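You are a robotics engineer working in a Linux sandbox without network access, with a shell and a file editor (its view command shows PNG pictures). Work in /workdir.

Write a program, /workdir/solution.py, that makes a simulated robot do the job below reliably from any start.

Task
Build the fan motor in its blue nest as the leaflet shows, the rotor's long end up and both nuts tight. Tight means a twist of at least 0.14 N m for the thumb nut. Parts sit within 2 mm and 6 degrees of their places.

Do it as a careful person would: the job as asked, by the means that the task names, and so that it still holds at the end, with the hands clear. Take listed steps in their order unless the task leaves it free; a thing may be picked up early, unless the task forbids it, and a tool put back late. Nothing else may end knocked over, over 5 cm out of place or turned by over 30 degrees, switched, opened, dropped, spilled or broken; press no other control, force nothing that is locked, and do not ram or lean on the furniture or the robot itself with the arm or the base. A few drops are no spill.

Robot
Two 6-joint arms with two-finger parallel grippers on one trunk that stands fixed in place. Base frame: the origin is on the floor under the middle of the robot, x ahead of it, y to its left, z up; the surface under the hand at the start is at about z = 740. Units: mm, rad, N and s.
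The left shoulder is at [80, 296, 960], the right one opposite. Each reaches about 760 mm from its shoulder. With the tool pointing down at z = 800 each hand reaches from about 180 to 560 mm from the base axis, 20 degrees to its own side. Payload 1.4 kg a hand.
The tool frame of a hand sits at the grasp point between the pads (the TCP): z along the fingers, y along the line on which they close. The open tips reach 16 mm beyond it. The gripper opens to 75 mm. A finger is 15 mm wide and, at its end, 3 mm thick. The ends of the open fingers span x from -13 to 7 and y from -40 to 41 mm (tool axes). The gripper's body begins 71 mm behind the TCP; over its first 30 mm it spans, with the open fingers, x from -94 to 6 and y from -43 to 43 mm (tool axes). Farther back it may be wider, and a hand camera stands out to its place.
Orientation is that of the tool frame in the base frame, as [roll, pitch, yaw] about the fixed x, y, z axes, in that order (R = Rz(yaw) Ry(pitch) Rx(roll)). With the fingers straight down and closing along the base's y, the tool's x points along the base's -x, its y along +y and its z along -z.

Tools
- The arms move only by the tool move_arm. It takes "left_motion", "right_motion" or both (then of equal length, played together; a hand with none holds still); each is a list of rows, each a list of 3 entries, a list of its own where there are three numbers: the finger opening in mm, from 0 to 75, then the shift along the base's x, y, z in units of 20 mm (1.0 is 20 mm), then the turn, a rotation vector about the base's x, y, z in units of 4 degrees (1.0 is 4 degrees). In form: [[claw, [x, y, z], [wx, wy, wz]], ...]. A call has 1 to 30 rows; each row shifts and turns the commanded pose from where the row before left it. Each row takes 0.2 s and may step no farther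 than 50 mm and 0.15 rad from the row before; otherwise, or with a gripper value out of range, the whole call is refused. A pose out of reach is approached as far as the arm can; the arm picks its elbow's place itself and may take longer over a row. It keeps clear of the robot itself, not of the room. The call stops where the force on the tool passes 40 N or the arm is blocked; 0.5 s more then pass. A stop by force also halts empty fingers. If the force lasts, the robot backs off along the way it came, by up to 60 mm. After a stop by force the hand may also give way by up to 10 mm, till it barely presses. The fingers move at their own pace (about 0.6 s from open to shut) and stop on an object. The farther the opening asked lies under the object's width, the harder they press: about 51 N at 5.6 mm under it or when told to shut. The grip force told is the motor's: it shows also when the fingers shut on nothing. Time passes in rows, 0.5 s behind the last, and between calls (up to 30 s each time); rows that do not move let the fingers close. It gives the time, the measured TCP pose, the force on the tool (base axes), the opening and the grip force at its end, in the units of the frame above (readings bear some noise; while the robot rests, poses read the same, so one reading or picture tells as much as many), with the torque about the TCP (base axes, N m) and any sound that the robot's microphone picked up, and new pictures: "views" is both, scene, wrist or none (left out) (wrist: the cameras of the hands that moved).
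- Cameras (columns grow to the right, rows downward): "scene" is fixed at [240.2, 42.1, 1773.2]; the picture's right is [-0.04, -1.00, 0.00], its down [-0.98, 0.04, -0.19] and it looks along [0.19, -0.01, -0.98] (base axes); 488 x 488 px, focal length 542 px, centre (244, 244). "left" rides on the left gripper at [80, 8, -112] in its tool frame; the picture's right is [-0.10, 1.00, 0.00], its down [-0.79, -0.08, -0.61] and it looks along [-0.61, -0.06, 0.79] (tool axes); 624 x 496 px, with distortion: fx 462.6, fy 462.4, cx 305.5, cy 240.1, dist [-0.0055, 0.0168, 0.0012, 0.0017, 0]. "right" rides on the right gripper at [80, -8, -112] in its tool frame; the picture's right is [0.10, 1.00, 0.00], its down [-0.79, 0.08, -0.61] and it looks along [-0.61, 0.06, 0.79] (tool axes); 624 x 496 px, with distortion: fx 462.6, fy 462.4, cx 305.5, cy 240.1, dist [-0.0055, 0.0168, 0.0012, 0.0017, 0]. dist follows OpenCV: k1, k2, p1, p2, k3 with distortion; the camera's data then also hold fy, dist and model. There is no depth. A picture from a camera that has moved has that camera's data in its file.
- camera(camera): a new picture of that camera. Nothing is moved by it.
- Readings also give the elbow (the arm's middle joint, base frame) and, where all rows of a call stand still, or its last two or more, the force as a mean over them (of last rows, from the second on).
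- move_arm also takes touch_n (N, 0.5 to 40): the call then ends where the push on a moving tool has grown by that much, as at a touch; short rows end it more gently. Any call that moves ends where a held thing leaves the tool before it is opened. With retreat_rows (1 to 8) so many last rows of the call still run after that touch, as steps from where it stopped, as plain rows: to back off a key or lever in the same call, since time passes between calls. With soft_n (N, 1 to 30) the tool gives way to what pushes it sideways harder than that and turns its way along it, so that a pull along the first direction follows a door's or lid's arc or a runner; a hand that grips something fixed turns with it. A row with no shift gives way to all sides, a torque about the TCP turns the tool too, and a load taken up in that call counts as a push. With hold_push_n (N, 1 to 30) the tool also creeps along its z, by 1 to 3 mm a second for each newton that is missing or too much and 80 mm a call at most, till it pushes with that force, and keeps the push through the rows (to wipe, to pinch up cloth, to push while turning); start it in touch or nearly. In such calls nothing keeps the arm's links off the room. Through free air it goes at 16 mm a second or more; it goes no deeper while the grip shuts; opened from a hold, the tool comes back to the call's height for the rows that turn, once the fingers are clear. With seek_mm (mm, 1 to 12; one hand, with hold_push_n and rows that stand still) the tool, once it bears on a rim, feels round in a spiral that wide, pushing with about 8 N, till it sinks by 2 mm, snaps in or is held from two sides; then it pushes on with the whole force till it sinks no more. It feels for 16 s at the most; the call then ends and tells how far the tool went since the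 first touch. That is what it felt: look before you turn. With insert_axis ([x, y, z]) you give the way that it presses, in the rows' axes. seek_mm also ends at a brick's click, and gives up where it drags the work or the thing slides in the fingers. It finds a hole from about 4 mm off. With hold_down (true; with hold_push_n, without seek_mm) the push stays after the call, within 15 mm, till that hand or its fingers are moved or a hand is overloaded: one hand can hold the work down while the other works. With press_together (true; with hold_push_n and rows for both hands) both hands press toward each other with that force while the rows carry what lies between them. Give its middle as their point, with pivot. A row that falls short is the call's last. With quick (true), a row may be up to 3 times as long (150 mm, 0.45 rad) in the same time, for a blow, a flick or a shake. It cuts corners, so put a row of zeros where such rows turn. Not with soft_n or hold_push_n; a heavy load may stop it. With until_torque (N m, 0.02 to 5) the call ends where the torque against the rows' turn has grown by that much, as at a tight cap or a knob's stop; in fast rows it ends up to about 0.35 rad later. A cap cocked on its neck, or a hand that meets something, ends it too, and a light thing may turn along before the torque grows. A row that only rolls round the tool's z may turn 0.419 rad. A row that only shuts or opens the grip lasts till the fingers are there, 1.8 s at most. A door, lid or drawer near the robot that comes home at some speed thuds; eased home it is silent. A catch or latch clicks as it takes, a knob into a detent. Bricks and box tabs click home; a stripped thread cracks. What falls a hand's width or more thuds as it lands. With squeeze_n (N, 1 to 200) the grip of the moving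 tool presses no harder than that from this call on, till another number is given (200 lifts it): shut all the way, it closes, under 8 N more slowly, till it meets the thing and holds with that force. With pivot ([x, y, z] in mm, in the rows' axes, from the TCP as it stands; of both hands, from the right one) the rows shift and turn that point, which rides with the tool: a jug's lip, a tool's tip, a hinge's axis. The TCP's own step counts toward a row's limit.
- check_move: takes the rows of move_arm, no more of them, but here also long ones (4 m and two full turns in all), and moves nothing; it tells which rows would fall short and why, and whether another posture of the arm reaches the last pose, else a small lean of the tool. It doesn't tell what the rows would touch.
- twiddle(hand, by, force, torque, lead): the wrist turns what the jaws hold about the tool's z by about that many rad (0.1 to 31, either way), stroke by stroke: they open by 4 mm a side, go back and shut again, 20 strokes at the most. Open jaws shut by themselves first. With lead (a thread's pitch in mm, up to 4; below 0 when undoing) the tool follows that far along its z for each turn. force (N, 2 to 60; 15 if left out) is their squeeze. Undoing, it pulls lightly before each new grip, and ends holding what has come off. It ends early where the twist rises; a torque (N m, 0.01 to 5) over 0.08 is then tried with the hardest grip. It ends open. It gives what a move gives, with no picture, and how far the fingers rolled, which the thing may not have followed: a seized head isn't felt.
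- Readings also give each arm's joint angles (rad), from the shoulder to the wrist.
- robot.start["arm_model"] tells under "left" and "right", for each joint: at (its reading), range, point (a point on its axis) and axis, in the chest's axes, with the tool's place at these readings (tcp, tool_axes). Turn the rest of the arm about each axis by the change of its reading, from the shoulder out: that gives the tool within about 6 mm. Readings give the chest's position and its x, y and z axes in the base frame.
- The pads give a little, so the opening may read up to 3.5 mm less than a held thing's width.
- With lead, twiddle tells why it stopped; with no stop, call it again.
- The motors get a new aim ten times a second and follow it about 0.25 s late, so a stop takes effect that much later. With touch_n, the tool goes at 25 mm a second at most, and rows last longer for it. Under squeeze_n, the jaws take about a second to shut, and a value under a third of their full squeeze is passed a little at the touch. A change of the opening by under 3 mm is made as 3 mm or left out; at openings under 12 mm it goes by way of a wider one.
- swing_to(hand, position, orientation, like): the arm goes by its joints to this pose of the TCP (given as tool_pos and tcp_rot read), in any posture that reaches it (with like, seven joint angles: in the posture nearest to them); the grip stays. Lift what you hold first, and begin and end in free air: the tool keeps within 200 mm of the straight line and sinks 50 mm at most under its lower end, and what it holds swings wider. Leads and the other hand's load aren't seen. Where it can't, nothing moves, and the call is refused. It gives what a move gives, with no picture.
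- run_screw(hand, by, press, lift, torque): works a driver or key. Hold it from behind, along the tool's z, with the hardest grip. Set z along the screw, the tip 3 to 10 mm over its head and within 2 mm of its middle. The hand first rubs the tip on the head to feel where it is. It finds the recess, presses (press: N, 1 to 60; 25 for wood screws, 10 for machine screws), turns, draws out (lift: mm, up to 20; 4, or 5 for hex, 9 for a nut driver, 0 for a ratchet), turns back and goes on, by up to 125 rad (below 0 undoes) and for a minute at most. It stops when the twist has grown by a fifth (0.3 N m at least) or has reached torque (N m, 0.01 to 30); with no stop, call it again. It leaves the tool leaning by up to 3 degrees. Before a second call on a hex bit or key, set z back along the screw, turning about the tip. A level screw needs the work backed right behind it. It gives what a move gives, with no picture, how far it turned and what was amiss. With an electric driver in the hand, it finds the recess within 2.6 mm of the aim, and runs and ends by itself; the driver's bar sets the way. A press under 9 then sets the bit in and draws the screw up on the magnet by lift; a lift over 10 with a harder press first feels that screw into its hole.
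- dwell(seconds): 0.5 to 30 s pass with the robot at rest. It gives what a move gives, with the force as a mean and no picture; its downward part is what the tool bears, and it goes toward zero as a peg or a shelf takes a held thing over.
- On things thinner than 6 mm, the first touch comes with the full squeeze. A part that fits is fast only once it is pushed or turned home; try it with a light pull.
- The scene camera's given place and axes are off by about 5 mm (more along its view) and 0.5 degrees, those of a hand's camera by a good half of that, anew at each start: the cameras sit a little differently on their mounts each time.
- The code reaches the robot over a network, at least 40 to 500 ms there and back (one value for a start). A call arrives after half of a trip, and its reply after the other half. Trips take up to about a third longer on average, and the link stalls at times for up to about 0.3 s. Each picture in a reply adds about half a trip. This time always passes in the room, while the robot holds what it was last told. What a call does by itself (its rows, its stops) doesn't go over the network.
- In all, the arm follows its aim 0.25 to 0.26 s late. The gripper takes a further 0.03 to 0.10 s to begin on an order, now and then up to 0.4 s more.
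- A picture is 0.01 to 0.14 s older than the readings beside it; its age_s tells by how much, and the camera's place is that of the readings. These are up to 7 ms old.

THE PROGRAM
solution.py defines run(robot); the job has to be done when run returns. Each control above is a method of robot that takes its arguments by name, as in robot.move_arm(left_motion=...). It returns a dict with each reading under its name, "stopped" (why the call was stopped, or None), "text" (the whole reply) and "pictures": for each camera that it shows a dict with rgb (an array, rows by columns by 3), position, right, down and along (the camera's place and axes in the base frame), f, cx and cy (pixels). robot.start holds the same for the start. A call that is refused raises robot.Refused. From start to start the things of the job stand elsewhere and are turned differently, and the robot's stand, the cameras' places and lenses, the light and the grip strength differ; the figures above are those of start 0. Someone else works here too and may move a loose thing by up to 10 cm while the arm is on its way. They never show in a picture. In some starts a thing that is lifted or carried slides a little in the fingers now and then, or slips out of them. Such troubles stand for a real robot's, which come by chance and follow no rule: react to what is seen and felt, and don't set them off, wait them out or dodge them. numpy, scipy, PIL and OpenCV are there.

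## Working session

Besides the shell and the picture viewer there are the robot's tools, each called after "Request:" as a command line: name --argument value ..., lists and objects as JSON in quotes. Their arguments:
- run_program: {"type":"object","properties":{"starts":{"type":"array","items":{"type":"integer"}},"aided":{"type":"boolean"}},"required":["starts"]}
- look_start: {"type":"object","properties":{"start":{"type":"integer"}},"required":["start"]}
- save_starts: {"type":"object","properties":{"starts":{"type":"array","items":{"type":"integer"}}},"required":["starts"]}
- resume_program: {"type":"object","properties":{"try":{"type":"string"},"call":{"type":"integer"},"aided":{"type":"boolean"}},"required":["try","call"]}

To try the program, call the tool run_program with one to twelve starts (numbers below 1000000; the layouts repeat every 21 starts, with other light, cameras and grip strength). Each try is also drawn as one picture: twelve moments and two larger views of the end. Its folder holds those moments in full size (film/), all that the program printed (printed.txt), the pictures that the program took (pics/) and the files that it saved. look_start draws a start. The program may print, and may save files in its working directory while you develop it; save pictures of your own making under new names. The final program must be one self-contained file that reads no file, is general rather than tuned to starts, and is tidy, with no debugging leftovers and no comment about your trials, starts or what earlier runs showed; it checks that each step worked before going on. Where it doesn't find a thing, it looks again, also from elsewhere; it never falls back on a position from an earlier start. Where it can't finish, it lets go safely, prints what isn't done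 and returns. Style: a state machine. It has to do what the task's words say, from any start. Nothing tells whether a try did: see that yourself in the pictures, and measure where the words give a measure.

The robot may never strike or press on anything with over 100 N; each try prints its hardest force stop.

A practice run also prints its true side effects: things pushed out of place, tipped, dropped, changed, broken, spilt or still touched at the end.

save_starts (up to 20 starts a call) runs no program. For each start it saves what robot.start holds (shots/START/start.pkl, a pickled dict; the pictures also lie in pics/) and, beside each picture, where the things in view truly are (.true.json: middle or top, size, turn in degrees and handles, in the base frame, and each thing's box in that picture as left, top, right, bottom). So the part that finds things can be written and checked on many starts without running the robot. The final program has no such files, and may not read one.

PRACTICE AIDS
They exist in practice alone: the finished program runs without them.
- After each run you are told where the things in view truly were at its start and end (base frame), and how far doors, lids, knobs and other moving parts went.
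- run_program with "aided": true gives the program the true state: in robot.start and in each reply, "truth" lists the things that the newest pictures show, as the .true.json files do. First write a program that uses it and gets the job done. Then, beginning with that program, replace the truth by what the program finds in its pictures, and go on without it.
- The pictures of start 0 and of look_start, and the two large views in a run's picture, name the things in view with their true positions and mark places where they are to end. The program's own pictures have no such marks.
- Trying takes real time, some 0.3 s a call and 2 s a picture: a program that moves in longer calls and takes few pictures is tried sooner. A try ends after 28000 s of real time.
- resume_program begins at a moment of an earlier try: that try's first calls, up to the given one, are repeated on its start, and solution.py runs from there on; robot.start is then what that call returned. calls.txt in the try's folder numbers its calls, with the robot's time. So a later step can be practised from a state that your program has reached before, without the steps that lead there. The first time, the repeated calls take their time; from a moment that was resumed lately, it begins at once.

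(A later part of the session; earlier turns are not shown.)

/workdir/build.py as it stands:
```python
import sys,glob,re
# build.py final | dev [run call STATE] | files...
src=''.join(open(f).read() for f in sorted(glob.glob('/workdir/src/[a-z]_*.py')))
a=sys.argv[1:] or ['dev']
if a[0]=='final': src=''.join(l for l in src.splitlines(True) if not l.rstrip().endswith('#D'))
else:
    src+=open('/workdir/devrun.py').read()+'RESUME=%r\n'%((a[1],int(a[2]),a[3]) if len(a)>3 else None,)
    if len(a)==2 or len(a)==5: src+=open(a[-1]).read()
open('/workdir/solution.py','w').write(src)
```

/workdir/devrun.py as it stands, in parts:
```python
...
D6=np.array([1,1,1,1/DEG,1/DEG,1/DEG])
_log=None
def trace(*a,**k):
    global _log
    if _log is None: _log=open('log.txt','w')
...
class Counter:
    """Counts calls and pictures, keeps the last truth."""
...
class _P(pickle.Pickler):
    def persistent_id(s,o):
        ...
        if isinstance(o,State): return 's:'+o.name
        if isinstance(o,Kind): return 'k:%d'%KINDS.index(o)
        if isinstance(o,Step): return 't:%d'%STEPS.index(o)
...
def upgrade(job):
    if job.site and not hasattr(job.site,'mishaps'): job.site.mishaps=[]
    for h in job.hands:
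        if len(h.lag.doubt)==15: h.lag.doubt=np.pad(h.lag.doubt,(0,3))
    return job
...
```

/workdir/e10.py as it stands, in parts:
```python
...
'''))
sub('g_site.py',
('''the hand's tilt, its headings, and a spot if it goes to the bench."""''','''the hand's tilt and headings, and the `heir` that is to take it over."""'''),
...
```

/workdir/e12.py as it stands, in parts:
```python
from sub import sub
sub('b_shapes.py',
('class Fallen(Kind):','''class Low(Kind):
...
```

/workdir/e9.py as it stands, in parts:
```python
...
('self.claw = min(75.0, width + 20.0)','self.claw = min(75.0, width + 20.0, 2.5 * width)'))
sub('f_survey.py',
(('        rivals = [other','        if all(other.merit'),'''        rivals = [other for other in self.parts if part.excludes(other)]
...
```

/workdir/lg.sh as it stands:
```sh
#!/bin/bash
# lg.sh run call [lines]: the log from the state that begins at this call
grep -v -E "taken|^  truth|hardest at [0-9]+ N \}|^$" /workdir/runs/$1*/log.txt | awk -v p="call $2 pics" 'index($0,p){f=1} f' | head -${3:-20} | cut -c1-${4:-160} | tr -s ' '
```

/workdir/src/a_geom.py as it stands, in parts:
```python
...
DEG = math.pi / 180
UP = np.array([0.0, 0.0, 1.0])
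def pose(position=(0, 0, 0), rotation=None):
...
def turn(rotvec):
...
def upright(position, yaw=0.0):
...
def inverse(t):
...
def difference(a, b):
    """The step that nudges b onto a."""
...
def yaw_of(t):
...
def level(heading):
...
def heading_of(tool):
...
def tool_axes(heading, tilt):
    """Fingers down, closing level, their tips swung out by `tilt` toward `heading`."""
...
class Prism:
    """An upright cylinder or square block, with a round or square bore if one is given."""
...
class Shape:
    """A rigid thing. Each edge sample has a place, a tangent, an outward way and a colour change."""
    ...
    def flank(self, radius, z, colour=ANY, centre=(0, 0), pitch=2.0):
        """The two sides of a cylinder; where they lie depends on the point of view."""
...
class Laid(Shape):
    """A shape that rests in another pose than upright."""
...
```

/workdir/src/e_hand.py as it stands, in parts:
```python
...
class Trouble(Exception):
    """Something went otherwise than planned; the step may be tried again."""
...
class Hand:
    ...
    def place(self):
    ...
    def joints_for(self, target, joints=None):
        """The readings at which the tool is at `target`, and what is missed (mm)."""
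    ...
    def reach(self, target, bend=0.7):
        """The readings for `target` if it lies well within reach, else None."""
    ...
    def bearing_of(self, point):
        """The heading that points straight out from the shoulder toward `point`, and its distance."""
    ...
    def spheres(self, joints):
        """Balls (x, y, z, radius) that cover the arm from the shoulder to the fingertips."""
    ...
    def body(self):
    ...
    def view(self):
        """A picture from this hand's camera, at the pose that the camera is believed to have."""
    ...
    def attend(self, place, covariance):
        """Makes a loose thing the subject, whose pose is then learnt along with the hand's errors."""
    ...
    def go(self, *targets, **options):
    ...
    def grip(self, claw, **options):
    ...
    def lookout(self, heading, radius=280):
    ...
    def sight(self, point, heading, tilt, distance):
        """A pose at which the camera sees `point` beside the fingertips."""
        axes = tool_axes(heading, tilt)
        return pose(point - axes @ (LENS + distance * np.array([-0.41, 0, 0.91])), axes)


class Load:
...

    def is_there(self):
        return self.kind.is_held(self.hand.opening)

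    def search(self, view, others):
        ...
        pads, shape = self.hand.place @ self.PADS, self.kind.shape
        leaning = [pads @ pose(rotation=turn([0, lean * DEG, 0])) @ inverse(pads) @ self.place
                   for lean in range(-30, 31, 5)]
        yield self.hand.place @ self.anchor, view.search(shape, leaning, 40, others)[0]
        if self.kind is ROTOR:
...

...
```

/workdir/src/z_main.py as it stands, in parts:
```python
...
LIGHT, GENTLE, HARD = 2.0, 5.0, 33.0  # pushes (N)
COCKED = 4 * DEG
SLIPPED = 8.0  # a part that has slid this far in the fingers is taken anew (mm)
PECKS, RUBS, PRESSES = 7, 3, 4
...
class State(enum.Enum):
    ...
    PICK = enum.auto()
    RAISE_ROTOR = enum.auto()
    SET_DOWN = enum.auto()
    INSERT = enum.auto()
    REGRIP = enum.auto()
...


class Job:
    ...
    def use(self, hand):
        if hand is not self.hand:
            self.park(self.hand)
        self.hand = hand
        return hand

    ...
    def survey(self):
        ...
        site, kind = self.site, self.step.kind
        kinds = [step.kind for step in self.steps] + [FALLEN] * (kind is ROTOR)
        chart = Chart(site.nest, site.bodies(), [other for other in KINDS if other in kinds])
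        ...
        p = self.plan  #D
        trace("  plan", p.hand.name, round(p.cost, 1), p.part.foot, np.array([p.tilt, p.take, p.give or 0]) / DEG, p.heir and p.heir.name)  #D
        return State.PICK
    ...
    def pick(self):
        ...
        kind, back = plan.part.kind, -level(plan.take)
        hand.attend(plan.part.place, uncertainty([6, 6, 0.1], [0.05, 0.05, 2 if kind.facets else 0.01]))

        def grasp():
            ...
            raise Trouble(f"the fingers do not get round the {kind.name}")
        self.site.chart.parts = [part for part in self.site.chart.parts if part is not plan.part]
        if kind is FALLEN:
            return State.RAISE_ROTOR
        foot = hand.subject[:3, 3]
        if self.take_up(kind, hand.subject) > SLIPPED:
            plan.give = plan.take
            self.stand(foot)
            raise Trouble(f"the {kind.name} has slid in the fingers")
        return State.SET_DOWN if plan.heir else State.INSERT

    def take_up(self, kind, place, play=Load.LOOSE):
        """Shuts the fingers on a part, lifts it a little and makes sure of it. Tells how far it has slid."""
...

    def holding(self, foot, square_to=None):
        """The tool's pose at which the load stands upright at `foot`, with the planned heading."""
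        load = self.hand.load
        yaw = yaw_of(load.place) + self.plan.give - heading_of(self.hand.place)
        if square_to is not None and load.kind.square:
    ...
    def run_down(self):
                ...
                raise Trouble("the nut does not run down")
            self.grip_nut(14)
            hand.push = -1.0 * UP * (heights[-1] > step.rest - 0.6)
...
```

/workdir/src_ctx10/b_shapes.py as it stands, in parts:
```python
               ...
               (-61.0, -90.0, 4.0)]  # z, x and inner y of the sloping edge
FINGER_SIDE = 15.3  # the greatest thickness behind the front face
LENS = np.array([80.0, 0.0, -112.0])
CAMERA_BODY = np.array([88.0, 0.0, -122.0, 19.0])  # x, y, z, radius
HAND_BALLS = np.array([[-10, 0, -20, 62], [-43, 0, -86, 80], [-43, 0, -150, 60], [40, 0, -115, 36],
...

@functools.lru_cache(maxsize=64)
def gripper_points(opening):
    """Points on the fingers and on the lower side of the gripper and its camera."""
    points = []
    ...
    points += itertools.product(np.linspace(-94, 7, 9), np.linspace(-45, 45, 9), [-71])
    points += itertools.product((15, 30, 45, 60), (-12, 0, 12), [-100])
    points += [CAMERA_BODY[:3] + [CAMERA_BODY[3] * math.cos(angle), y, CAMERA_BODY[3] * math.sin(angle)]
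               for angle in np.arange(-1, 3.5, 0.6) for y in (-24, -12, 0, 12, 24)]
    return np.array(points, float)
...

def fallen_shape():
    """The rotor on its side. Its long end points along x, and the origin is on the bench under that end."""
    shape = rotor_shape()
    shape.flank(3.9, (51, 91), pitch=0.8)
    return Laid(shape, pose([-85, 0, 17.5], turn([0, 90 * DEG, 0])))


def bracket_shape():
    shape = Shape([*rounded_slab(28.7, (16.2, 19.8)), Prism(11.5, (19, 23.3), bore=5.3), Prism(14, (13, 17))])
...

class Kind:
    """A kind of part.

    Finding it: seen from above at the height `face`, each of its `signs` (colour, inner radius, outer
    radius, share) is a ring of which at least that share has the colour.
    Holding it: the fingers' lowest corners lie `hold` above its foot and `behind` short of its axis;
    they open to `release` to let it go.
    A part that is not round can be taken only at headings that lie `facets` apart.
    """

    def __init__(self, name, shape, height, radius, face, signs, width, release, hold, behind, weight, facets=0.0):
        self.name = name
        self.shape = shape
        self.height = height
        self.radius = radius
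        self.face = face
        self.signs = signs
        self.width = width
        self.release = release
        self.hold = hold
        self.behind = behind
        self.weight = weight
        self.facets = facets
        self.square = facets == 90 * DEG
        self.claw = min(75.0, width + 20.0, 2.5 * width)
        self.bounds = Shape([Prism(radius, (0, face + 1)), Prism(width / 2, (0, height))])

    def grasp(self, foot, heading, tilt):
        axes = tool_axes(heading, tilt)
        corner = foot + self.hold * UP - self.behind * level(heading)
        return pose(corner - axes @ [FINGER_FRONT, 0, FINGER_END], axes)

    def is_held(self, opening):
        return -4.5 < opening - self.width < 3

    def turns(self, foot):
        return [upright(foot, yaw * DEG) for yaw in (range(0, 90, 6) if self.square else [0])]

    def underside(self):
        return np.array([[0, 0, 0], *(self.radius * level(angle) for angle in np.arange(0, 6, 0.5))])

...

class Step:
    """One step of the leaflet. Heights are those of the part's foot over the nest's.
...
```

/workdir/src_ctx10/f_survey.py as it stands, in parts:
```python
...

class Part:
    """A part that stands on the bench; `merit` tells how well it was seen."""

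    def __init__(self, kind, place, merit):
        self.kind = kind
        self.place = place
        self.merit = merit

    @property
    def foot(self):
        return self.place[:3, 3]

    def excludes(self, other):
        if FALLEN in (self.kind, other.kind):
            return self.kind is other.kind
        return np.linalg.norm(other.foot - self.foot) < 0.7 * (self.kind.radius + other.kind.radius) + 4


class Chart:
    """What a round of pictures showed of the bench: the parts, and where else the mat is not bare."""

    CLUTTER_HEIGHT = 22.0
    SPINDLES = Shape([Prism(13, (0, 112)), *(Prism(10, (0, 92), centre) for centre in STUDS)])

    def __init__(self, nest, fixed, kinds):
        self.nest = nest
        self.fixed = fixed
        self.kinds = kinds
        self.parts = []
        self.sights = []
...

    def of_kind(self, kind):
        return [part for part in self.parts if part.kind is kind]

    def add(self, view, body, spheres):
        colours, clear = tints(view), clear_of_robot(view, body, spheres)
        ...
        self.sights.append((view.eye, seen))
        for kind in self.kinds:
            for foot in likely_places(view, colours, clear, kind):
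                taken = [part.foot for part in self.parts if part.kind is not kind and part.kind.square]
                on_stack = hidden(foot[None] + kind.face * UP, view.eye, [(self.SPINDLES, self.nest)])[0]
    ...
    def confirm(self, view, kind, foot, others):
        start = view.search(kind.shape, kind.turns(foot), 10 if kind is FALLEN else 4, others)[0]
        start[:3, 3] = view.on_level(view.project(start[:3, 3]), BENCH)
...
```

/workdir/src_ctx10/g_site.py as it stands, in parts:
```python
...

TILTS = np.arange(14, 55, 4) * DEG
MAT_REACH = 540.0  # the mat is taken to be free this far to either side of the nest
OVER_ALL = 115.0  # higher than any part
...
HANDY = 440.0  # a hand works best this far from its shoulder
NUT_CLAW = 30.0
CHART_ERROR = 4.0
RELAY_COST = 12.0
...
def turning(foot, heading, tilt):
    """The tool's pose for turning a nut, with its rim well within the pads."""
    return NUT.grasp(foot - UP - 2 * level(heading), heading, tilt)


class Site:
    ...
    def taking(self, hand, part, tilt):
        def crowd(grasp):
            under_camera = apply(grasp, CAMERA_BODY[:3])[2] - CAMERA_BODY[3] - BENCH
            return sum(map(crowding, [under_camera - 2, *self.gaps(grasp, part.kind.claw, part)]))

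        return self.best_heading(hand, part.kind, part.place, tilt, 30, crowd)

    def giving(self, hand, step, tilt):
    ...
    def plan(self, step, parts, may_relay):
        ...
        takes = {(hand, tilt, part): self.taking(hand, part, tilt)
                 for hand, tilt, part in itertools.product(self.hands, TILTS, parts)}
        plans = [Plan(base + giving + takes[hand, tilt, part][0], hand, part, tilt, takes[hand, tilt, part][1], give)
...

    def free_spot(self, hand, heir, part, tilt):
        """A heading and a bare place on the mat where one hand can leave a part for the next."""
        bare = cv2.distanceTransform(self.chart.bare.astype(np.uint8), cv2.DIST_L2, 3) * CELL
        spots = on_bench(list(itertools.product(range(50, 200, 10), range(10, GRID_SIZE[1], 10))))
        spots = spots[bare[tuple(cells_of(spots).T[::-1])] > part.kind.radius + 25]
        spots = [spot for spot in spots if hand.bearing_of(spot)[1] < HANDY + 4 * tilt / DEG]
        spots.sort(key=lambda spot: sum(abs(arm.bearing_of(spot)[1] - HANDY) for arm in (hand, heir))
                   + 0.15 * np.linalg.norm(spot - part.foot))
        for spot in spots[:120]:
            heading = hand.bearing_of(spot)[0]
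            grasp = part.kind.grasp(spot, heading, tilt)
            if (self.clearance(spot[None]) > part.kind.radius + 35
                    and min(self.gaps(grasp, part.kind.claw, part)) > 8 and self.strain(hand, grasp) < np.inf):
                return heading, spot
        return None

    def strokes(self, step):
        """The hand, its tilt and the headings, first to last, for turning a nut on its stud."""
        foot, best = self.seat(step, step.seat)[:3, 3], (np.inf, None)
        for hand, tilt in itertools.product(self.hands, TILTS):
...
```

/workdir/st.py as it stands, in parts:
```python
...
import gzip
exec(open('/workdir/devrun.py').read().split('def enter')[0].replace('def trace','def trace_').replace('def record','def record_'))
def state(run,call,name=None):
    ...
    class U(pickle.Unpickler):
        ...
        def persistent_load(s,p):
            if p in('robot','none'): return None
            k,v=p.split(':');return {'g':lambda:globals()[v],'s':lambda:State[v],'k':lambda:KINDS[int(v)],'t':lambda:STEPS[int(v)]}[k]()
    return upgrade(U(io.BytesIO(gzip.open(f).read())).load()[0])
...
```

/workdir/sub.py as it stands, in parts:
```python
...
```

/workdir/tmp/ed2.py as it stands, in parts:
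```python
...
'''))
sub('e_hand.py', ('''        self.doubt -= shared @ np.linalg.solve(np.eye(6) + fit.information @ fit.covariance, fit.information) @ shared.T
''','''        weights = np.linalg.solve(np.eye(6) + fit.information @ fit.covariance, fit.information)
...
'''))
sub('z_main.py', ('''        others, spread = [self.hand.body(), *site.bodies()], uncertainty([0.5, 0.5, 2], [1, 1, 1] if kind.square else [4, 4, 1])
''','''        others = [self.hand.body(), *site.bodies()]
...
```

```bash
cd /workdir && sed -n '/^def tool_axes/,/^class Prism/p' src/a_geom.py; sed -n '/^class Laid/,$p' src/a_geom.py; cat src/d_arm.py | sed -n 6,70p; python - <<'EOF'
from st import *
job=state('074_start149',208,'SURVEY');h=job.hands[0];print(h.chain.limits.T,h.chain.points)
for r in (280,330,380,430,480,530):
    s=''
    for sw in (0,20,40,60,75,90,105,120):
        foot=h.chain.points[0]*[1,1,0]+r*level(-0.2)+(BENCH+15)*UP
        ok=[t for t in range(-70,71,5) if h.reach(BRACKET.grasp(foot,-0.2+sw*DEG,t*DEG)) is not None]
        s+=f' {sw}:[{min(ok)},{max(ok)}]' if ok else f' {sw}:-'
    print(r,s)
EOF
```

```text
def tool_axes(heading, tilt):
    """Fingers down, closing level, their tips swung out by `tilt` toward `heading`."""
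    return turn(UP * heading) @ turn([0, -tilt, 0]) @ np.diag([-1.0, 1.0, -1.0])


# ---------------------------------------------------------------------------------------------
# Shapes: solids that hide things, and edges to be found in pictures
# ---------------------------------------------------------------------------------------------


class Prism:
class Laid(Shape):
    """A shape that rests in another pose than upright."""

    def __init__(self, shape, place):
        super().__init__([self])
        self.shape = shape
        self.place = place
        self.samples = self.carried(shape.samples)

    def carried(self, rows):
        turned = rows[:, 3:9] @ np.kron(np.eye(2), self.place[:3, :3].T)
        return np.hstack([apply(self.place, rows[:, :3]), turned, rows[:, 9:]])

    def edges(self, eye):
        return self.carried(self.shape.edges(apply(inverse(self.place), eye)))

    def hides(self, points, eye):
        return hidden(points, eye, [(self.shape, self.place)])


def hidden(points, eye, bodies):
    """Which points lie behind one of the bodies, given as (shape, pose)."""
    points = points + 0.5 * unit(eye - points)
    behind = np.zeros(len(points), bool)
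    for shape, place in bodies:
        back = inverse(place)
        local, local_eye = apply(back, points), apply(back, eye)
        for solid in shape.solids[::-1]:
            behind[~behind] = solid.hides(local[~behind], local_eye)
    return behind


class Chain:
    """The six joints of one arm, from the model that the robot gives."""

    def __init__(self, start, name):
        model = start["arm_model"][name]
        chest = pose(start["chest position"], Rotation.from_matrix(np.array(start["chest axes"]).T).as_matrix())
        self.used = [i for i, axis in enumerate(model["axis"]) if np.linalg.norm(axis) > 0.5]
        self.zero = np.array(model["at"])[self.used]
        self.limits = np.array(model["range"])[self.used]
        self.points = apply(chest, np.array(model["point"])[self.used])
        self.axes = unit(np.array(model["axis"])[self.used] @ chest[:3, :3].T)
        self.tool = chest @ pose(model["tcp"], Rotation.from_matrix(np.array(model["tool_axes"]).T).as_matrix())

    def frames(self, joints):
        """The tool's pose, and a point on each joint's axis and its direction."""
        moved, points, axes = np.eye(4), [], []
        for point, axis, angle in zip(self.points, self.axes, joints - self.zero):
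            points.append(apply(moved, point))
            axes.append(moved[:3, :3] @ axis)
            rotation = turn(axis * angle)
            moved = moved @ pose(point - rotation @ point, rotation)
        return moved @ self.tool, np.array(points), np.array(axes)

    def forward(self, joints):
        return self.frames(joints)[0]

    def jacobian(self, joints):
        tool, points, axes = self.frames(joints)
        return np.vstack([np.cross(axes, tool[:3, 3] - points).T, axes.T])

    def guess(self, target):
        """Joint angles, elbow up, from which to search for a pose with the fingers down or outward."""
        way = apply(target, [-43, 0, -167]) - self.points[0]
        heading = math.atan2(way[1], way[0])
        local = turn(-UP * heading) @ target[:3, :3]
        pitch = math.atan2(local[0, 2], -local[2, 2])
        bend = 2 * math.acos(min(0.95, math.hypot(*way[:2]) / 540))
        return np.array([heading * self.axes[0][2], 1.5 - bend / 1.6, bend, 1.5 - pitch - bend / 2.7, 1.57, 0.0])

    def solve(self, target, joints, steps=25):
        """Joint angles for a tool pose, starting from `joints`, and what is missed (mm)."""
        weights = np.r_[np.ones(3), np.ones(3) * 200]
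        joints = np.array(joints, float)
        for _ in range(steps):
            tool, points, axes = self.frames(joints)
            miss = difference(target, tool) * weights
            if np.linalg.norm(miss) < 0.01:
                break
            jacobian = np.vstack([np.cross(axes, tool[:3, 3] - points).T, 200 * axes.T])
            step = np.linalg.solve(jacobian.T @ jacobian + 9 * np.eye(6), jacobian.T @ miss)
            joints = np.clip(joints + step * min(1, 0.4 / (np.abs(step).max() + 1e-12)), *self.limits.T)
        return joints, float(np.linalg.norm(miss))
[[-2.58 -1.54  0.03 -1.54  0.03 -2.06]
 [ 3.02  2.06  3.05  1.54  3.11  2.06]] [[  60.16  300.09  919.2 ]
 [  77.16  310.58  960.1 ]
 [  95.16  321.78 1223.3 ]
 [ 309.39  454.74 1229.8 ]
 [ 343.5   475.93 1156.2 ]
 [ 309.89  455.74 1120.5 ]]
280  0:[-35,45] 20:[-35,45] 40:[-40,70] 60:[-50,70] 75:[-60,55] 90:[-70,35] 105:[-70,15] 120:[-70,-5]
330  0:[-25,60] 20:[-25,60] 40:[-30,70] 60:[-40,70] 75:[-55,60] 90:[-70,40] 105:[-70,15] 120:[-70,-10]
380  0:[-15,60] 20:[-20,65] 40:[-20,70] 60:[-35,70] 75:[-45,65] 90:[-65,40] 105:[-70,20] 120:[-70,-15]
430  0:[-5,65] 20:[-10,70] 40:[-10,70] 60:[-20,70] 75:[-35,70] 90:[-55,45] 105:[-70,20] 120:[-70,-15]
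480  0:[5,70] 20:[5,70] 40:[5,70] 60:[0,70] 75:[-10,70] 90:[-35,45] 105:[-70,20] 120:[-60,-20]
530  0:[15,70] 20:[15,70] 40:[15,70] 60:[20,70] 75:[30,65] 90:- 105:[-50,-15] 120:[-50,-30]
```

```bash
cd /workdir && rm -rf src_ctx11a && cp -r src src_ctx11a && cat > tmp/ed3.py <<'EOF'
import sys; sys.path.insert(0,'/workdir')
from sub import sub
sub('b_shapes.py',
('''    """Points on the fingers and on the lower side of the gripper and its camera."""''',
 '''    """Points on the fingers, on the lower side of the gripper and its camera, and on its back."""'''),
('''    points += itertools.product((15, 30, 45, 60), (-12, 0, 12), [-100])
''','''    points += itertools.product((15, 30, 45, 60), (-12, 0, 12), [-100])
    points += itertools.product([-94], np.linspace(-45, 45, 5), range(-95, -200, -25))
'''),
('''@functools.lru_cache(maxsize=64)
def gripper_points(''','''def fingers_at(corner, heading, tilt):
    """The tool's pose at which the fingers' lowest corners lie on either side of `corner`."""
    axes = tool_axes(heading, tilt)
    return pose(corner - axes @ [FINGER_FRONT, 0, FINGER_END], axes)


@functools.lru_cache(maxsize=64)
def gripper_points('''),
(('def fallen_shape():','def bracket_shape'),'''def fallen_shape():
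    """The rotor, with more weight on the long end, which tells how it lies."""
    shape = rotor_shape()
    shape.flank(3.9, (51, 91), pitch=0.8)
    return shape


'''),
(('class Kind:','class Step:'),'''class Kind:
    """A kind of part.

    Finding it: seen from above at the height `face`, each of its `signs` (colour, inner radius, outer
    radius, share) is a ring of which at least that share has the colour.
    Holding it: the fingers' lowest corners lie `hold` above its foot and `behind` short of its axis;
    they open to `release` to let it go.
    A part that is not round can be taken only at headings that lie `facets` apart.
    """

    is_stray = False
    lie = np.eye(4)
    tilts = TILTS

    def __init__(self, name, shape, height, radius, face, signs, width, release, hold, behind, weight, facets=0.0):
        self.name = name
        self.shape = shape
        self.height = height
        self.radius = radius
        self.face = face
        self.signs = signs
        self.width = width
        self.release = release
        self.hold = hold
        self.behind = behind
        self.weight = weight
        self.facets = facets
        self.square = facets == 90 * DEG
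        self.claw = min(75.0, width + 20.0, 2.5 * width)
        self.bounds = Shape([Prism(radius, (0, face + 1)), Prism(width / 2, (0, height))])

    def grasp(self, foot, heading, tilt):
        return fingers_at(foot + self.hold * UP - self.behind * level(heading), heading, tilt)

    def is_held(self, opening):
        return -4.5 < opening - self.width < 3

    def turns(self, foot):
        yaws = range(0, 90, 6) if self.square else range(0, 360, 4) if self.facets else [0]
        return [upright(foot, yaw * DEG) for yaw in yaws]

    def underside(self):
        return np.array([[0, 0, 0], *(self.radius * level(angle) for angle in np.arange(0, 6, 0.5))])


class Low(Kind):
    """A part that well tilted fingers reach with a corner only, which then has to lie abreast of its axis."""

    def grasp(self, foot, heading, tilt):
        return super().grasp(foot + np.interp(tilt / DEG, [18, 50], [0, 2.5]) * level(heading), heading, tilt)


class Stray(Kind):
    """A part that has fallen and does not stand upright: it lies at the pose `lie` over its foot."""

    is_stray = True

    def __init__(self, name, shape, lie, tilts=TILTS, **measures):
        super().__init__(name, Laid(shape, lie), **measures)
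        self.lie = lie
        self.tilts = tilts


def tipped(position, angle):
    return pose(position, turn([0, angle * DEG, 0]))


BEARING = Low("bearing", bearing_shape(), height=7, radius=11, face=7,
              signs=[("red", 5.5, 9.5, 0.25), ("mat", 16, 22, 0.55)],
              width=22, release=36, hold=2.5, behind=2, weight=0.1)
STATOR = Kind("stator", stator_shape(), height=36, radius=39, face=35,
              signs=[("copper", 19, 26, 0.3), ("dark", 0, 13, 0.3)],
              width=58, release=74, hold=11, behind=6, weight=3.0, facets=90 * DEG)
ROTOR = Kind("rotor", rotor_shape(), height=93, radius=17.5, face=40,
             signs=[("grey", 6, 16, 0.6), ("dark", 17, 26, 0.03), ("mat", 22, 30, 0.3)],
             width=8, release=24, hold=58, behind=4, weight=1.7)
BRACKET = Kind("front bracket", bracket_shape(), height=24, radius=39, face=20,
               signs=[("alloy", 13, 27, 0.6), ("dark", 0, 5, 0.15), ("mat", 44, 52, 0.35)],
               width=58, release=74, hold=8, behind=5, weight=0.5, facets=90 * DEG)
NUT = Low("thumb nut", nut_shape(), height=12, radius=9, face=12,
          signs=[("brass", 3.5, 8.5, 0.55), ("mat", 15, 21, 0.5)],
          width=18, release=24, hold=3.2, behind=2, weight=0.2)

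# The rotor on its side is raised by its long end. Where that is hard to get at, it is first moved by its body.
FALLEN = Stray("fallen rotor", fallen_shape(), tipped([-30, 0, 17.5], 90), height=35, radius=20, face=20,
               signs=[("grey", 0, 14, 0.4), ("mat", 26, 34, 0.55)],
               width=35, release=51, hold=10, behind=2, weight=1.7, facets=180 * DEG)
CROSSWISE = Stray("fallen rotor", fallen_shape(), upright([0, 0, 0], 90 * DEG) @ FALLEN.lie, height=35, radius=20,
                  face=20, signs=[], width=20, release=36, hold=26, behind=0, weight=1.7, facets=180 * DEG)
LONG_END = Stray("fallen rotor", fallen_shape(), tipped([-85, 0, 17.5], 90), height=22, radius=17.5,
                 face=20, signs=[], width=8, release=24, hold=9, behind=3, weight=1.7, facets=180 * DEG)

# The bracket on its back is righted in two quarter turns, for which the fingers have to begin well tilted.
OVERTURNED = Stray("overturned bracket", bracket_shape(), tipped([0, 0, 23.55], 180), TILTS[-3:], height=24,
                   radius=39, face=8, signs=[("alloy", 13, 27, 0.5), ("mat", 44, 52, 0.35)],
                   width=58, release=74, hold=4, behind=21, weight=0.5, facets=90 * DEG)
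ON_EDGE = Stray("tipped bracket", bracket_shape(), tipped([18, 0, 29], -90), TILTS[-3:], height=58,
                radius=39, face=29, signs=[("alloy", 0, 14, 0.35), ("mat", 48, 56, 0.45)],
                width=58, release=74, hold=26, behind=0, weight=0.5, facets=360 * DEG)
QUARTER_TURNS = {OVERTURNED: ON_EDGE, ON_EDGE: BRACKET}

KINDS = (STATOR, BRACKET, ROTOR, BEARING, NUT)
STRAYS = {ROTOR: [FALLEN], BRACKET: [OVERTURNED, ON_EDGE]}


'''),
('''FINGER_SIDE = 15.3  # the greatest thickness behind the front face
''','''FINGER_SIDE = 15.3  # the greatest thickness behind the front face
TILTS = np.arange(14, 55, 4) * DEG  # of the fingers, as they take a part
'''))
sub('g_site.py', ('TILTS = np.arange(14, 55, 4) * DEG\n',''),
('''    axes = tool_axes(heading, tilt)
    return pose(top - axes @ [FINGER_FRONT - 1.5, 0, FINGER_END], axes)
''','''    return fingers_at(top, heading, tilt) @ pose([1.5, 0, 0])
'''),
('''    return NUT.grasp(foot - UP - 2 * level(heading), heading, tilt)
''','''    return fingers_at(foot + 3.5 * UP - 4 * level(heading), heading, tilt)
'''),
('''*self.gaps(grasp, part.kind.claw, part)]))

        return self.best_heading(hand, part.kind, part.place, tilt, 30, crowd)
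''','''*self.gaps(grasp, part.kind.claw, part.charted)]))

        cost, heading = self.best_heading(hand, part.kind, part.place, tilt, 30, crowd)
        return cost + 3 * RELAY_COST * (part.kind in (FALLEN, CROSSWISE)), heading
'''),
('''                 for hand, tilt, part in itertools.product(self.hands, TILTS, parts)}''',
 '''                 for hand in self.hands for part in parts for tilt in part.kind.tilts}'''),
(('    def free_spot(','    def strokes('),'''    def free_spot(self, hand, heir, part, tilt):
        """A heading and a bare place on the mat where one hand can leave a part for the next."""
        radius = 55 if part.kind in (FALLEN, CROSSWISE) else part.kind.radius
        bare = cv2.distanceTransform(self.chart.bare.astype(np.uint8), cv2.DIST_L2, 3) * CELL
        spots = on_bench(list(itertools.product(range(50, 200, 10), range(10, GRID_SIZE[1], 10))))
        spots = spots[bare[tuple(cells_of(spots).T[::-1])] > radius + 25]
        spots = [spot for spot in spots if hand.bearing_of(spot)[1] < HANDY + 4 * max(-18, tilt / DEG)]
        spots.sort(key=lambda spot: sum(abs(arm.bearing_of(spot)[1] - HANDY) for arm in (hand, heir))
                   + 0.15 * np.linalg.norm(spot - part.foot))
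        for spot, swing in itertools.product(spots[:120], [0] if tilt > -25 * DEG else [ASIDE, -ASIDE]):
            heading = hand.bearing_of(spot)[0] + swing
            grasps = [part.kind.grasp(spot, heading, lean) for lean in {tilt, abs(tilt)}]
            if self.clearance(spot[None]) > radius + 35 and all(
                    min(self.gaps(grasp, part.kind.claw, part.charted)) > 8 and self.strain(hand, grasp) < np.inf
                    for grasp in grasps):
                return heading, spot
        return None

'''),
('''NUT_CLAW = 30.0
''','''ASIDE = 75 * DEG  # a hand that is swung this far can tilt well both ways
NUT_CLAW = 30.0
'''))
sub('f_survey.py',
(('class Part:','class Chart:'),'''class Part:
    """A part on the bench; `merit` tells how well it was seen."""

    def __init__(self, kind, place, merit, charted=None):
        self.kind = kind
        self.place = place
        self.merit = merit
        self.charted = charted or self

    @property
    def foot(self):
        return self.place[:3, 3]

    def grips(self):
        """The part once for each way in which it can be taken."""
        kinds = (LONG_END, FALLEN, CROSSWISE) if self.kind is FALLEN else (self.kind,)
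        return [Part(kind, self.place @ self.kind.lie @ inverse(kind.lie), self.merit, self) for kind in kinds]

    def excludes(self, other):
        if self.kind.is_stray or other.kind.is_stray:
            return self.kind.is_stray and other.kind.is_stray
        return np.linalg.norm(other.foot - self.foot) < 0.7 * (self.kind.radius + other.kind.radius) + 4


'''),
('''    def of_kind(self, kind):
        return [part for part in self.parts if part.kind is kind]
''','''    def of_kind(self, *kinds):
        return [part for part in self.parts if part.kind in kinds]
'''),
('''[part.foot for part in self.parts if part.kind is not kind and part.kind.square]''',
 '''[part.foot for part in self.of_kind(STATOR, BRACKET) if part.kind is not kind]'''),
('10 if kind is FALLEN else 4','10 if kind.is_stray else 4'),
('''    def __init__(self, nest, fixed, kinds):
        self.nest = nest
        self.fixed = fixed
        self.kinds = kinds
''','''    def __init__(self, nest, fixed):
        self.nest = nest
        self.fixed = fixed
'''),
('def add(self, view, body, spheres):','def add(self, view, kinds, body, spheres):'),
('for kind in self.kinds:','for kind in kinds:'))
sub('e_hand.py',
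('''    def is_there(self):
''','''    def regard_as(self, kind):
        """Makes another side of the part its foot."""
        self.held = self.anchor = self.held @ self.kind.lie @ inverse(kind.lie)
        self.kind = kind

    def is_there(self):
'''),
('''        leaning = [pads @ pose(rotation=turn([0, lean * DEG, 0])) @ inverse(pads) @ self.place
                   for lean in range(-30, 31, 5)]
''','''        leaning = [pads @ tipped([0, 0, 0], lean) @ inverse(pads) @ self.place for lean in range(-30, 31, 5)]
'''))
sub('z_main.py',
(('        kinds = [step.kind for step in self.steps] + [FALLEN]','        self.park(self.hand)\n        self.plan'),
'''        left = [step.kind for step in self.steps]
        chart, strays = Chart(site.nest, site.bodies()), []
        for scan in SCANS:
            kinds = [other for other in KINDS if other in left] + strays
            for hand in (self.hand, site.other(self.hand)):
                other = site.other(self.use(hand))
                for heading in scan.headings[hand.name]:
                    self.leave(hand, hand.lookout(heading * DEG, scan.radius), claw=scan.claw, look=True)
                    chart.add(hand.view(), kinds, hand.body(), other.spheres(other.joints))
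            if len(chart.of_kind(kind)) >= left.count(kind):
                break
            strays = STRAYS.get(kind, [])
        site.chart = chart
        trace("  chart", [(p.kind.name, *p.foot[:2].round().tolist(), *[round(yaw_of(p.place) / DEG), round(p.merit, 2)] * p.kind.is_stray) for p in chart.parts])  #D
        parts = [grip for part in chart.of_kind(kind) or chart.of_kind(*strays) for grip in part.grips()]
        if not parts:
            raise Trouble(f"no {kind.name} is to be seen on the bench")
        if self.counts[State.SET_DOWN] > TROUBLES:
            raise Trouble(f"the {kind.name} does not come to stand within reach")
'''),
('''  plan", p.hand.name, round(p.cost, 1), p.part.foot, np.array([p.tilt, p.take, p.give or 0]) / DEG, p.heir and p.heir.name)''',
 '''  plan", p.hand.name, round(p.cost, 1), p.part.foot, np.array([p.tilt, p.take, p.give or 0]) / DEG, p.heir and p.heir.name, p.part.kind.width)'''),
('''        hand.attend(plan.part.place, uncertainty([6, 6, 0.1], [0.05, 0.05, 2 if kind.facets else 0.01]))
''','''        hand.attend(upright(plan.part.foot, plan.take) if kind.square else plan.part.place,
                    uncertainty([6, 6, 0.1], [0.05, 0.05, 2 if kind.facets else 0.01]))
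'''),
('''if part is not plan.part]
        if kind is FALLEN:''','''if part is not plan.part.charted]
        if kind is LONG_END:'''),
('''        return State.SET_DOWN if plan.heir else State.INSERT

''','''        if kind in QUARTER_TURNS:
            return State.TURN_OVER
        return State.SET_DOWN if plan.heir else State.INSERT

'''),
('''        foot = hand.subject[:3, 3]
        if self.take_up''','''        foot = hand.subject[:3, 3]
        hand.grip(0, squeeze_n=SOFT)
        if self.take_up'''),
('''            self.grip_nut(14)''','''            self.grip_nut(SOFT)'''),
('''COCKED = 4 * DEG
''','''SOFT = 14.0  # a squeeze (N)
COCKED = 4 * DEG
'''),
('''    def holding(self, foot''','''    def turn_over(self):
        """Has the bracket set down a quarter turn nearer to upright, if there is room for that."""
        hand, part = self.hand, self.plan.part
        turned = Part(QUARTER_TURNS[part.kind], part.place, part.merit)
        if self.site.free_spot(hand, hand, turned, hand.load.tilt - 90 * DEG):
            self.plan.part, self.plan.heir = turned, hand
            hand.load.regard_as(turned.kind)
        return State.SET_DOWN

    def holding(self, foot'''),
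('''    RAISE_ROTOR = enum.auto()
''','''    RAISE_ROTOR = enum.auto()
    TURN_OVER = enum.auto()
'''))
EOF
python tmp/ed3.py && python - <<'EOF'
s=open('/workdir/devrun.py').read()
s=s.replace("KINDS.index(o)","ALLK.index(o)").replace("KINDS[int(v)]","ALLK[int(v)]").replace("_log=None\n","_log=None\nALLK=(*KINDS,LONG_END,FALLEN,CROSSWISE,OVERTURNED,ON_EDGE)\n",1)
s=s.replace("    for h in job.hands:\n        if len(h.lag","    for p in (job.site.chart.parts if job.site and job.site.chart else [])+([job.plan.part] if job.plan else []):\n        if not hasattr(p,'charted'): p.charted=p\n    for h in job.hands:\n        if len(h.lag")
open('/workdir/devrun.py','w').write(s)
s=open('/workdir/st.py').read().replace("KINDS[int(v)]","ALLK[int(v)]");open('/workdir/st.py','w').write(s)
EOF
python build.py final; python lint.py
cat > x11.py <<'EOF'
# stop once the present step is done
def _next(self):
    print('step done:',self.step.name);return State.END
Job.next_step=_next
TROUBLES=5
EOF
python build.py dev 074_start149 208 SURVEY x11.py
```

```text
2317 lines ['enter', 'open']
```

Request:
resume_program --try "074_start149" --call 208 --aided true

```text
start 149: the program ran to its end; ended at 522 s after 41 calls; force stops 0; side effects: mo front is still touched; picture: runs/075_start149/film.png
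truly, at the start (base frame, mm): ball bearing middle [653.0, -1.0, 743.0], turned -92.0 degrees; ball bearing middle [451.0, 244.0, 743.0], turned 97.0 degrees; wound stator middle [550.0, 179.0, 758.0], turned 141.0 degrees; rotor middle [651.0, 152.0, 786.0], turned 0.0 degrees; front motor bracket middle [400.0, -45.0, 752.0], turned 44.0 degrees; thumb nut middle [461.0, 170.0, 746.0], turned -140.0 degrees; thumb nut middle [542.0, -231.0, 746.0], turned 5.0 degrees; rear motor bracket middle [535.0, 40.0, 783.0], turned -90.0 degrees
truly, at the end (base frame, mm): ball bearing middle [535.0, 40.0, 802.0], turned -84.0 degrees; ball bearing middle [535.0, 40.0, 757.0], turned 67.0 degrees; wound stator middle [534.0, 40.0, 780.0], turned 180.0 degrees; rotor middle [535.0, 40.0, 796.0], turned -14.0 degrees; front motor bracket middle [392.0, -51.0, 803.0], turned 172.0 degrees; thumb nut middle [461.0, 170.0, 746.0], turned -140.0 degrees; thumb nut middle [542.0, -231.0, 746.0], turned 5.0 degrees; rear motor bracket middle [535.0, 40.0, 783.0], turned -90.0 degrees; motor leaflet middle [789.0, 18.0, 873.0], turned -90.0 degrees
Not done: front bracket, first nut, second nut. Last trouble: a pose is out of the left arm's reach.
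The left hand stays where it is: a pose is out of the left arm's reach.
```

```bash
cd /workdir && ./lg.sh 075 208 26 200; python - <<'EOF'
from st import *
import re
c=re.search(r'== SET_DOWN .* call (\d+)',open('runs/075_start149/log.txt').read())[1]
job=state('075',c,'SET_DOWN');h=job.hand;print(h.load.kind.name,h.load.tilt/DEG)
f=job.site.free_spot(h,h,job.plan.part,h.load.tilt);print(f)
job.plan.give=f[0];t=job.holding(f[1]+25*UP);print(t,h.reach(t),h.joints_for(t))
EOF
grep -n -A6 "^def heading_of\|^def yaw_of" src/a_geom.py
```

```text
== SURVEY front bracket call 208 pics 0 t 0 real 0
 chart [('overturned bracket', 391.0, -45.0, 85, np.float64(0.58)), ('thumb nut', 540.0, -226.0), ('thumb nut', 460.0, 176.0)]
 plan left 42.9 [390.87 -45.3 740. ] [46. -5.27 0. ] left 58
== PICK front bracket call 230 pics 18 t 490.9 real 87
 see 0.98 [ 0.04 -2.26 1.02 -0.04 0.08 -0.34] miss [-18.23 1.69 46.45 -0.03 0.36 -0.07]
(!) see 0.97 [1.63 1.83 0.59 0.1 0.03 0.15] miss [-3.04 -1.76 26.91 -0.2 0.07 0.03]
(!) see 0.92 [ 1.31 1.73 -0.2 0.04 -0.12 0.24] miss [-1.29 0.45 3.39 -0.24 -0.01 0.19]
 see 0.89 [-0.18 -0.45 0.1 -0.02 -0.05 -0.01] miss [-0.17 -0.08 -0.5 0.31 -0.55 -0.05]
 closed 57.0 [-4.97 -1.3 33.37]
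 slid [ 0.1 -0.58 -0.58 0.91 0.68 1.31][h0.90] at [-4.86 -0.58 32.8 ]
== TURN_OVER front bracket call 239 pics 23 t 506.6 real 99
== SET_DOWN front bracket call 239 pics 23 t 506.6 real 99
TROUBLE SET_DOWN a pose is out of the left arm's reach
== RECOVER front bracket call 239 pics 23 t 506.6 real 100
== SET_DOWN front bracket call 241 pics 23 t 510.0 real 103
TROUBLE SET_DOWN a pose is out of the left arm's reach
== RECOVER front bracket call 241 pics 23 t 510.0 real 104
== SET_DOWN front bracket call 243 pics 23 t 513.0 real 106
TROUBLE SET_DOWN a pose is out of the left arm's reach
== RECOVER front bracket call 243 pics 23 t 513.0 real 107
== SET_DOWN front bracket call 245 pics 23 t 516.1 real 110
TROUBLE SET_DOWN a pose is out of the left arm's reach
== RECOVER front bracket call 245 pics 23 t 516.1 real 111
== SET_DOWN front bracket call 247 pics 23 t 519.1 real 113
TROUBLE SET_DOWN a pose is out of the left arm's reach
== GIVE_UP front bracket call 247 pics 23 t 519.1 real 114
tipped bracket -42.60872674215936
(0.5231218003574913, array([320.,  40., 740.]))
[[ -0.73   0.08  -0.67 333.01]
 [  0.04   1.     0.08  38.71]
 [  0.68   0.03  -0.74 821.44]
 [  0.     0.     0.     1.  ]] None (array([0.59, 1.59, 0.03, 1.54, 1.25, 0.42]), 129.83765067930915)
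77:def yaw_of(t):
78-    return math.atan2(t[1, 0], t[0, 0])
79-
80-
81-def lean_of(t):
82-    return math.acos(np.clip(t[2, 2], -1, 1))
83-
--
97:def heading_of(tool):
98-    return math.atan2(-tool[0, 1], tool[1, 1])
99-
100-
101-def tool_axes(heading, tilt):
102-    """Fingers down, closing level, their tips swung out by `tilt` toward `heading`."""
103-    return turn(UP * heading) @ turn([0, -tilt, 0]) @ np.diag([-1.0, 1.0, -1.0])
```

```bash
cd /workdir && python - <<'EOF'
from sub import sub
sub('z_main.py',('yaw = yaw_of(load.place) + self.plan.give - heading_of(self.hand.place)','yaw = self.plan.give - heading_of(inverse(load.held))'))
EOF
python build.py dev 075_start149 239 SET_DOWN x11.py
```

```text
(no output)
```

Request:
resume_program --try "075_start149" --call 239 --aided true

```text
start 149: the program ran to its end; ended at 1009 s after 168 calls; force stops 0; side effects: none; picture: runs/076_start149/film.png
truly, at the start (base frame, mm): ball bearing middle [653.0, -1.0, 743.0], turned -92.0 degrees; ball bearing middle [451.0, 244.0, 743.0], turned 97.0 degrees; wound stator middle [550.0, 179.0, 758.0], turned 141.0 degrees; rotor middle [651.0, 152.0, 786.0], turned 0.0 degrees; front motor bracket middle [400.0, -45.0, 752.0], turned 44.0 degrees; thumb nut middle [461.0, 170.0, 746.0], turned -140.0 degrees; thumb nut middle [542.0, -231.0, 746.0], turned 5.0 degrees; rear motor bracket middle [535.0, 40.0, 783.0], turned -90.0 degrees
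truly, at the end (base frame, mm): ball bearing middle [535.0, 40.0, 802.0], turned -84.0 degrees; wound stator middle [534.0, 40.0, 780.0], turned 180.0 degrees; rotor middle [535.0, 40.0, 796.0], turned -14.0 degrees; front motor bracket middle [324.0, 38.0, 769.0], turned 30.0 degrees; thumb nut middle [461.0, 170.0, 746.0], turned -140.0 degrees; thumb nut middle [542.0, -231.0, 746.0], turned 5.0 degrees
Not done: front bracket, first nut, second nut. Last trouble: something holds the right hand up.
```

```bash
cd /workdir && ./lg.sh 076 239 50 200 | grep -v "RECOVER\|CHECK\|on stack"
```

```text
== SET_DOWN front bracket call 239 pics 0 t 0 real 0
 stand [0.69 0.03 2.07 0.15 0.05 0. ]
 stand [ 0.21 -0.02 1.74 0.12 0.19 -0. ]
 slid [ 3.23 0.64 1.09 -0.55 3.95 -0.25][h0.87] stood [-2.43 -0.31 2.95 -0.39 0.82 -0. ]
== SURVEY front bracket call 249 pics 1 t 529.1 real 23
 chart [('thumb nut', 541.0, -225.0), ('thumb nut', 460.0, 176.0), ('tipped bracket', 319.0, 41.0, 30, np.float64(0.38))]
 plan right 40.2 [319.22 41.5 739.99] [46. 30.14 0. ] left 58
== PICK front bracket call 271 pics 19 t 614.2 real 106
 { 272 right hand out of reach, approached as far as the arm can: row 12 (row 12: the arm would meet the robot's body; short by 8.0 mm and 0.0 rad) }
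 see 0.88 [-0.69 0.85 0.8 0.03 0.15 -0.18] miss [-17.63 -8.09 68.87 -0.05 -0.01 0.45]
 { 273 right hand out of reach, approached as far as the arm can: row 1 (row 1: the arm would meet the robot's body; short by 36.0 mm and 0.017 rad) }
 see 0.87 [-0.56 0.28 0.15 -0.02 0.13 0.12] miss [-17.53 -8.68 68.24 -0.12 -0.04 0.82]
 { 274 right hand out of reach, approached as far as the arm can: row 1 (row 1: the arm would meet the robot's body; short by 40.0 mm and 0.017 rad) }
 see 0.87 [-0.31 0.03 0.13 -0.04 0.1 0.08] miss [-17.32 -8.88 68.16 -0.12 -0.11 0.71]
 { 275 right hand out of reach, approached as far as the arm can: row 1 (row 1: the arm would meet the robot's body; short by 38.0 mm and 0.017 rad) }
 { 276 right hand out of reach, approached as far as the arm can: row 1 (row 1: the arm would meet the robot's body; short by 38.0 mm and 0.017 rad) }
 { 277 right hand out of reach, approached as far as the arm can: row 1 (row 1: the arm would meet the robot's body; short by 37.0 mm and 0.017 rad) }
 { 278 right hand out of reach, approached as far as the arm can: row 1 (row 1: the arm would meet the robot's body; short by 37.0 mm and 0.017 rad) }
TROUBLE PICK something holds the right hand up
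 { 279 right hand out of reach, approached as far as the arm can: row 1 (row 1: the arm would meet the robot's body; short by 34.0 mm and 0.017 rad) }
== SURVEY front bracket call 281 pics 23 t 627.1 real 115
 chart [('thumb nut', 460.0, 176.0), ('tipped bracket', 319.0, 41.0, 30, np.float64(0.36)), ('thumb nut', 540.0, -225.0)]
 plan left 48.0 [319.03 41.37 739.99] [46. 30.08 0. ] left 58
== PICK front bracket call 302 pics 41 t 708.6 real 194
 { 303 left hand out of reach, approached as far as the arm can: row 14 (row 14: the arm would meet the robot's body; short by 9.0 mm and 0.0 rad) }
 see 0.92 [ 1.35 -0.38 -0.32 -0.11 0.08 0.76] miss [-18.39 -10.38 72.63 -0.19 0.79 -0.07]
 { 304 left hand out of reach, approached as far as the arm can: row 1 (row 1: the arm would meet the robot's body; short by 38.0 mm and 0.035 rad) }
 see 0.9 [-0.4 0.43 -0.21 -0.02 0.11 -0.09] miss [-19.73 -10.45 71.58 -0.08 0.76 -0.86]
 { 305 left hand out of reach, approached as far as the arm can: row 1 (row 1: the arm would meet the robot's body; short by 41.0 mm and 0.017 rad) }
 see 0.91 [-0.19 0.11 -0.15 -0.03 0.09 -0.04] miss [-19.63 -10.77 71.63 -0.08 0.69 -0.77]
 { 306 left hand out of reach, approached as far as the arm can: row 1 (row 1: the arm would meet the robot's body; short by 40.0 mm and 0.017 rad) }
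 { 307 left hand out of reach, approached as far as the arm can: row 1 (row 1: the arm would meet the robot's body; short by 40.0 mm and 0.017 rad) }
 { 308 left hand out of reach, approached as far as the arm can: row 1 (row 1: the arm would meet the robot's body; short by 37.0 mm and 0.017 rad) }
 { 309 left hand out of reach, approached as far as the arm can: row 1 (row 1: the arm would meet the robot's body; short by 40.0 mm and 0.017 rad) }
TROUBLE PICK something holds the left hand up
 { 310 left hand out of reach, approached as far as the arm can: row 1 (row 1: the arm would meet the robot's body; short by 35.0 mm and 0.0 rad) }
== SURVEY front bracket call 312 pics 45 t 722.8 real 204
 chart [('thumb nut', 540.0, -225.0), ('thumb nut', 460.0, 175.0), ('tipped bracket', 319.0, 41.0, 30, np.float64(0.37))]
 plan right 50.2 [318.73 41.2 739.99] [46. 30.08 0. ] left 58
== PICK front bracket call 334 pics 63 t 805.8 real 283
 { 335 right hand out of reach, approached as far as the arm can: row 12 (row 12: the arm would meet the robot's body; short by 4.0 mm and 0.0 rad) }
 see 0.86 [ 0.48 1.02 0.2 -0.04 0.09 0.17] miss [-18.24 -7.26 67.9 0.02 0.16 0.38]
 { 336 right hand out of reach, approached as far as the arm can: row 1 (row 1: the arm would meet the robot's body; short by 34.0 mm and 0.017 rad) }
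 see 0.88 [-0.39 0.19 -0.07 -0.04 0.09 0.1 ] miss [-19.12 -8.2 67.66 0.04 0.17 0.37]
```

```bash
cd /workdir && cat > x12.py <<'EOF'
def run(robot):
    job=Job(Counter(robot));rng=np.random.default_rng(0);out=[]
    for h in job.hands: job.park(h)
    while len(out)<500:
        h=job.hands[len(out)%2];foot=np.array([rng.uniform(260,440),rng.uniform(-450,450),BENCH]);b=h.bearing_of(foot)[0]
        tilt=rng.choice([-44,-40,18,26,34,40,46,50,54])*DEG;hd=b+rng.uniform(-100,100)*DEG
        t=fingers_at(foot+rng.uniform(3,60)*UP,hd,tilt);j=h.reach(t)
        if j is None or h.spheres(j)[11:,0].min()>240: continue
        cur=h.command;rows=[]
        for q in np.linspace(h.joints,j,5)[1:]:
            p=h.chain.forward(q);d=difference(p,cur);cur=p;rows.append([75,(d[:3]/20).tolist(),(d[3:]/(4*DEG)).tolist()])
        try: r=robot.check_move(**{h.name+'_motion':rows})
        except robot.Refused as e: print(e);continue
        out.append((h.name,foot,hd,tilt,j,h.spheres(j),r['text']))
    pickle.dump(out,open('body.pkl','wb'))
EOF
python build.py dev x12.py
```

```text
(no output)
```

Request:
run_program --starts '[149]' --aided true

```text
start 149: the program ran to its end; ended at 50 s after 502 calls; force stops 0; side effects: none; picture: runs/077_start149/film.png
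truly, at the start (base frame, mm): ball bearing middle [653.0, -1.0, 743.0], turned -92.0 degrees; ball bearing middle [451.0, 244.0, 743.0], turned 97.0 degrees; wound stator middle [550.0, 179.0, 758.0], turned 141.0 degrees; rotor middle [651.0, 152.0, 786.0], turned 0.0 degrees; front motor bracket middle [400.0, -45.0, 752.0], turned 44.0 degrees; thumb nut middle [461.0, 170.0, 746.0], turned -140.0 degrees; thumb nut middle [542.0, -231.0, 746.0], turned 5.0 degrees; rear motor bracket middle [535.0, 40.0, 783.0], turned -90.0 degrees
truly, at the end (base frame, mm): ball bearing middle [653.0, -1.0, 743.0], turned -92.0 degrees; ball bearing middle [451.0, 244.0, 743.0], turned 97.0 degrees; wound stator middle [550.0, 179.0, 758.0], turned 141.0 degrees; rotor middle [651.0, 152.0, 786.0], turned 0.0 degrees; front motor bracket middle [400.0, -45.0, 752.0], turned 44.0 degrees; thumb nut middle [461.0, 170.0, 746.0], turned -140.0 degrees; thumb nut middle [542.0, -231.0, 746.0], turned 5.0 degrees; rear motor bracket middle [535.0, 40.0, 783.0], turned -90.0 degrees
```

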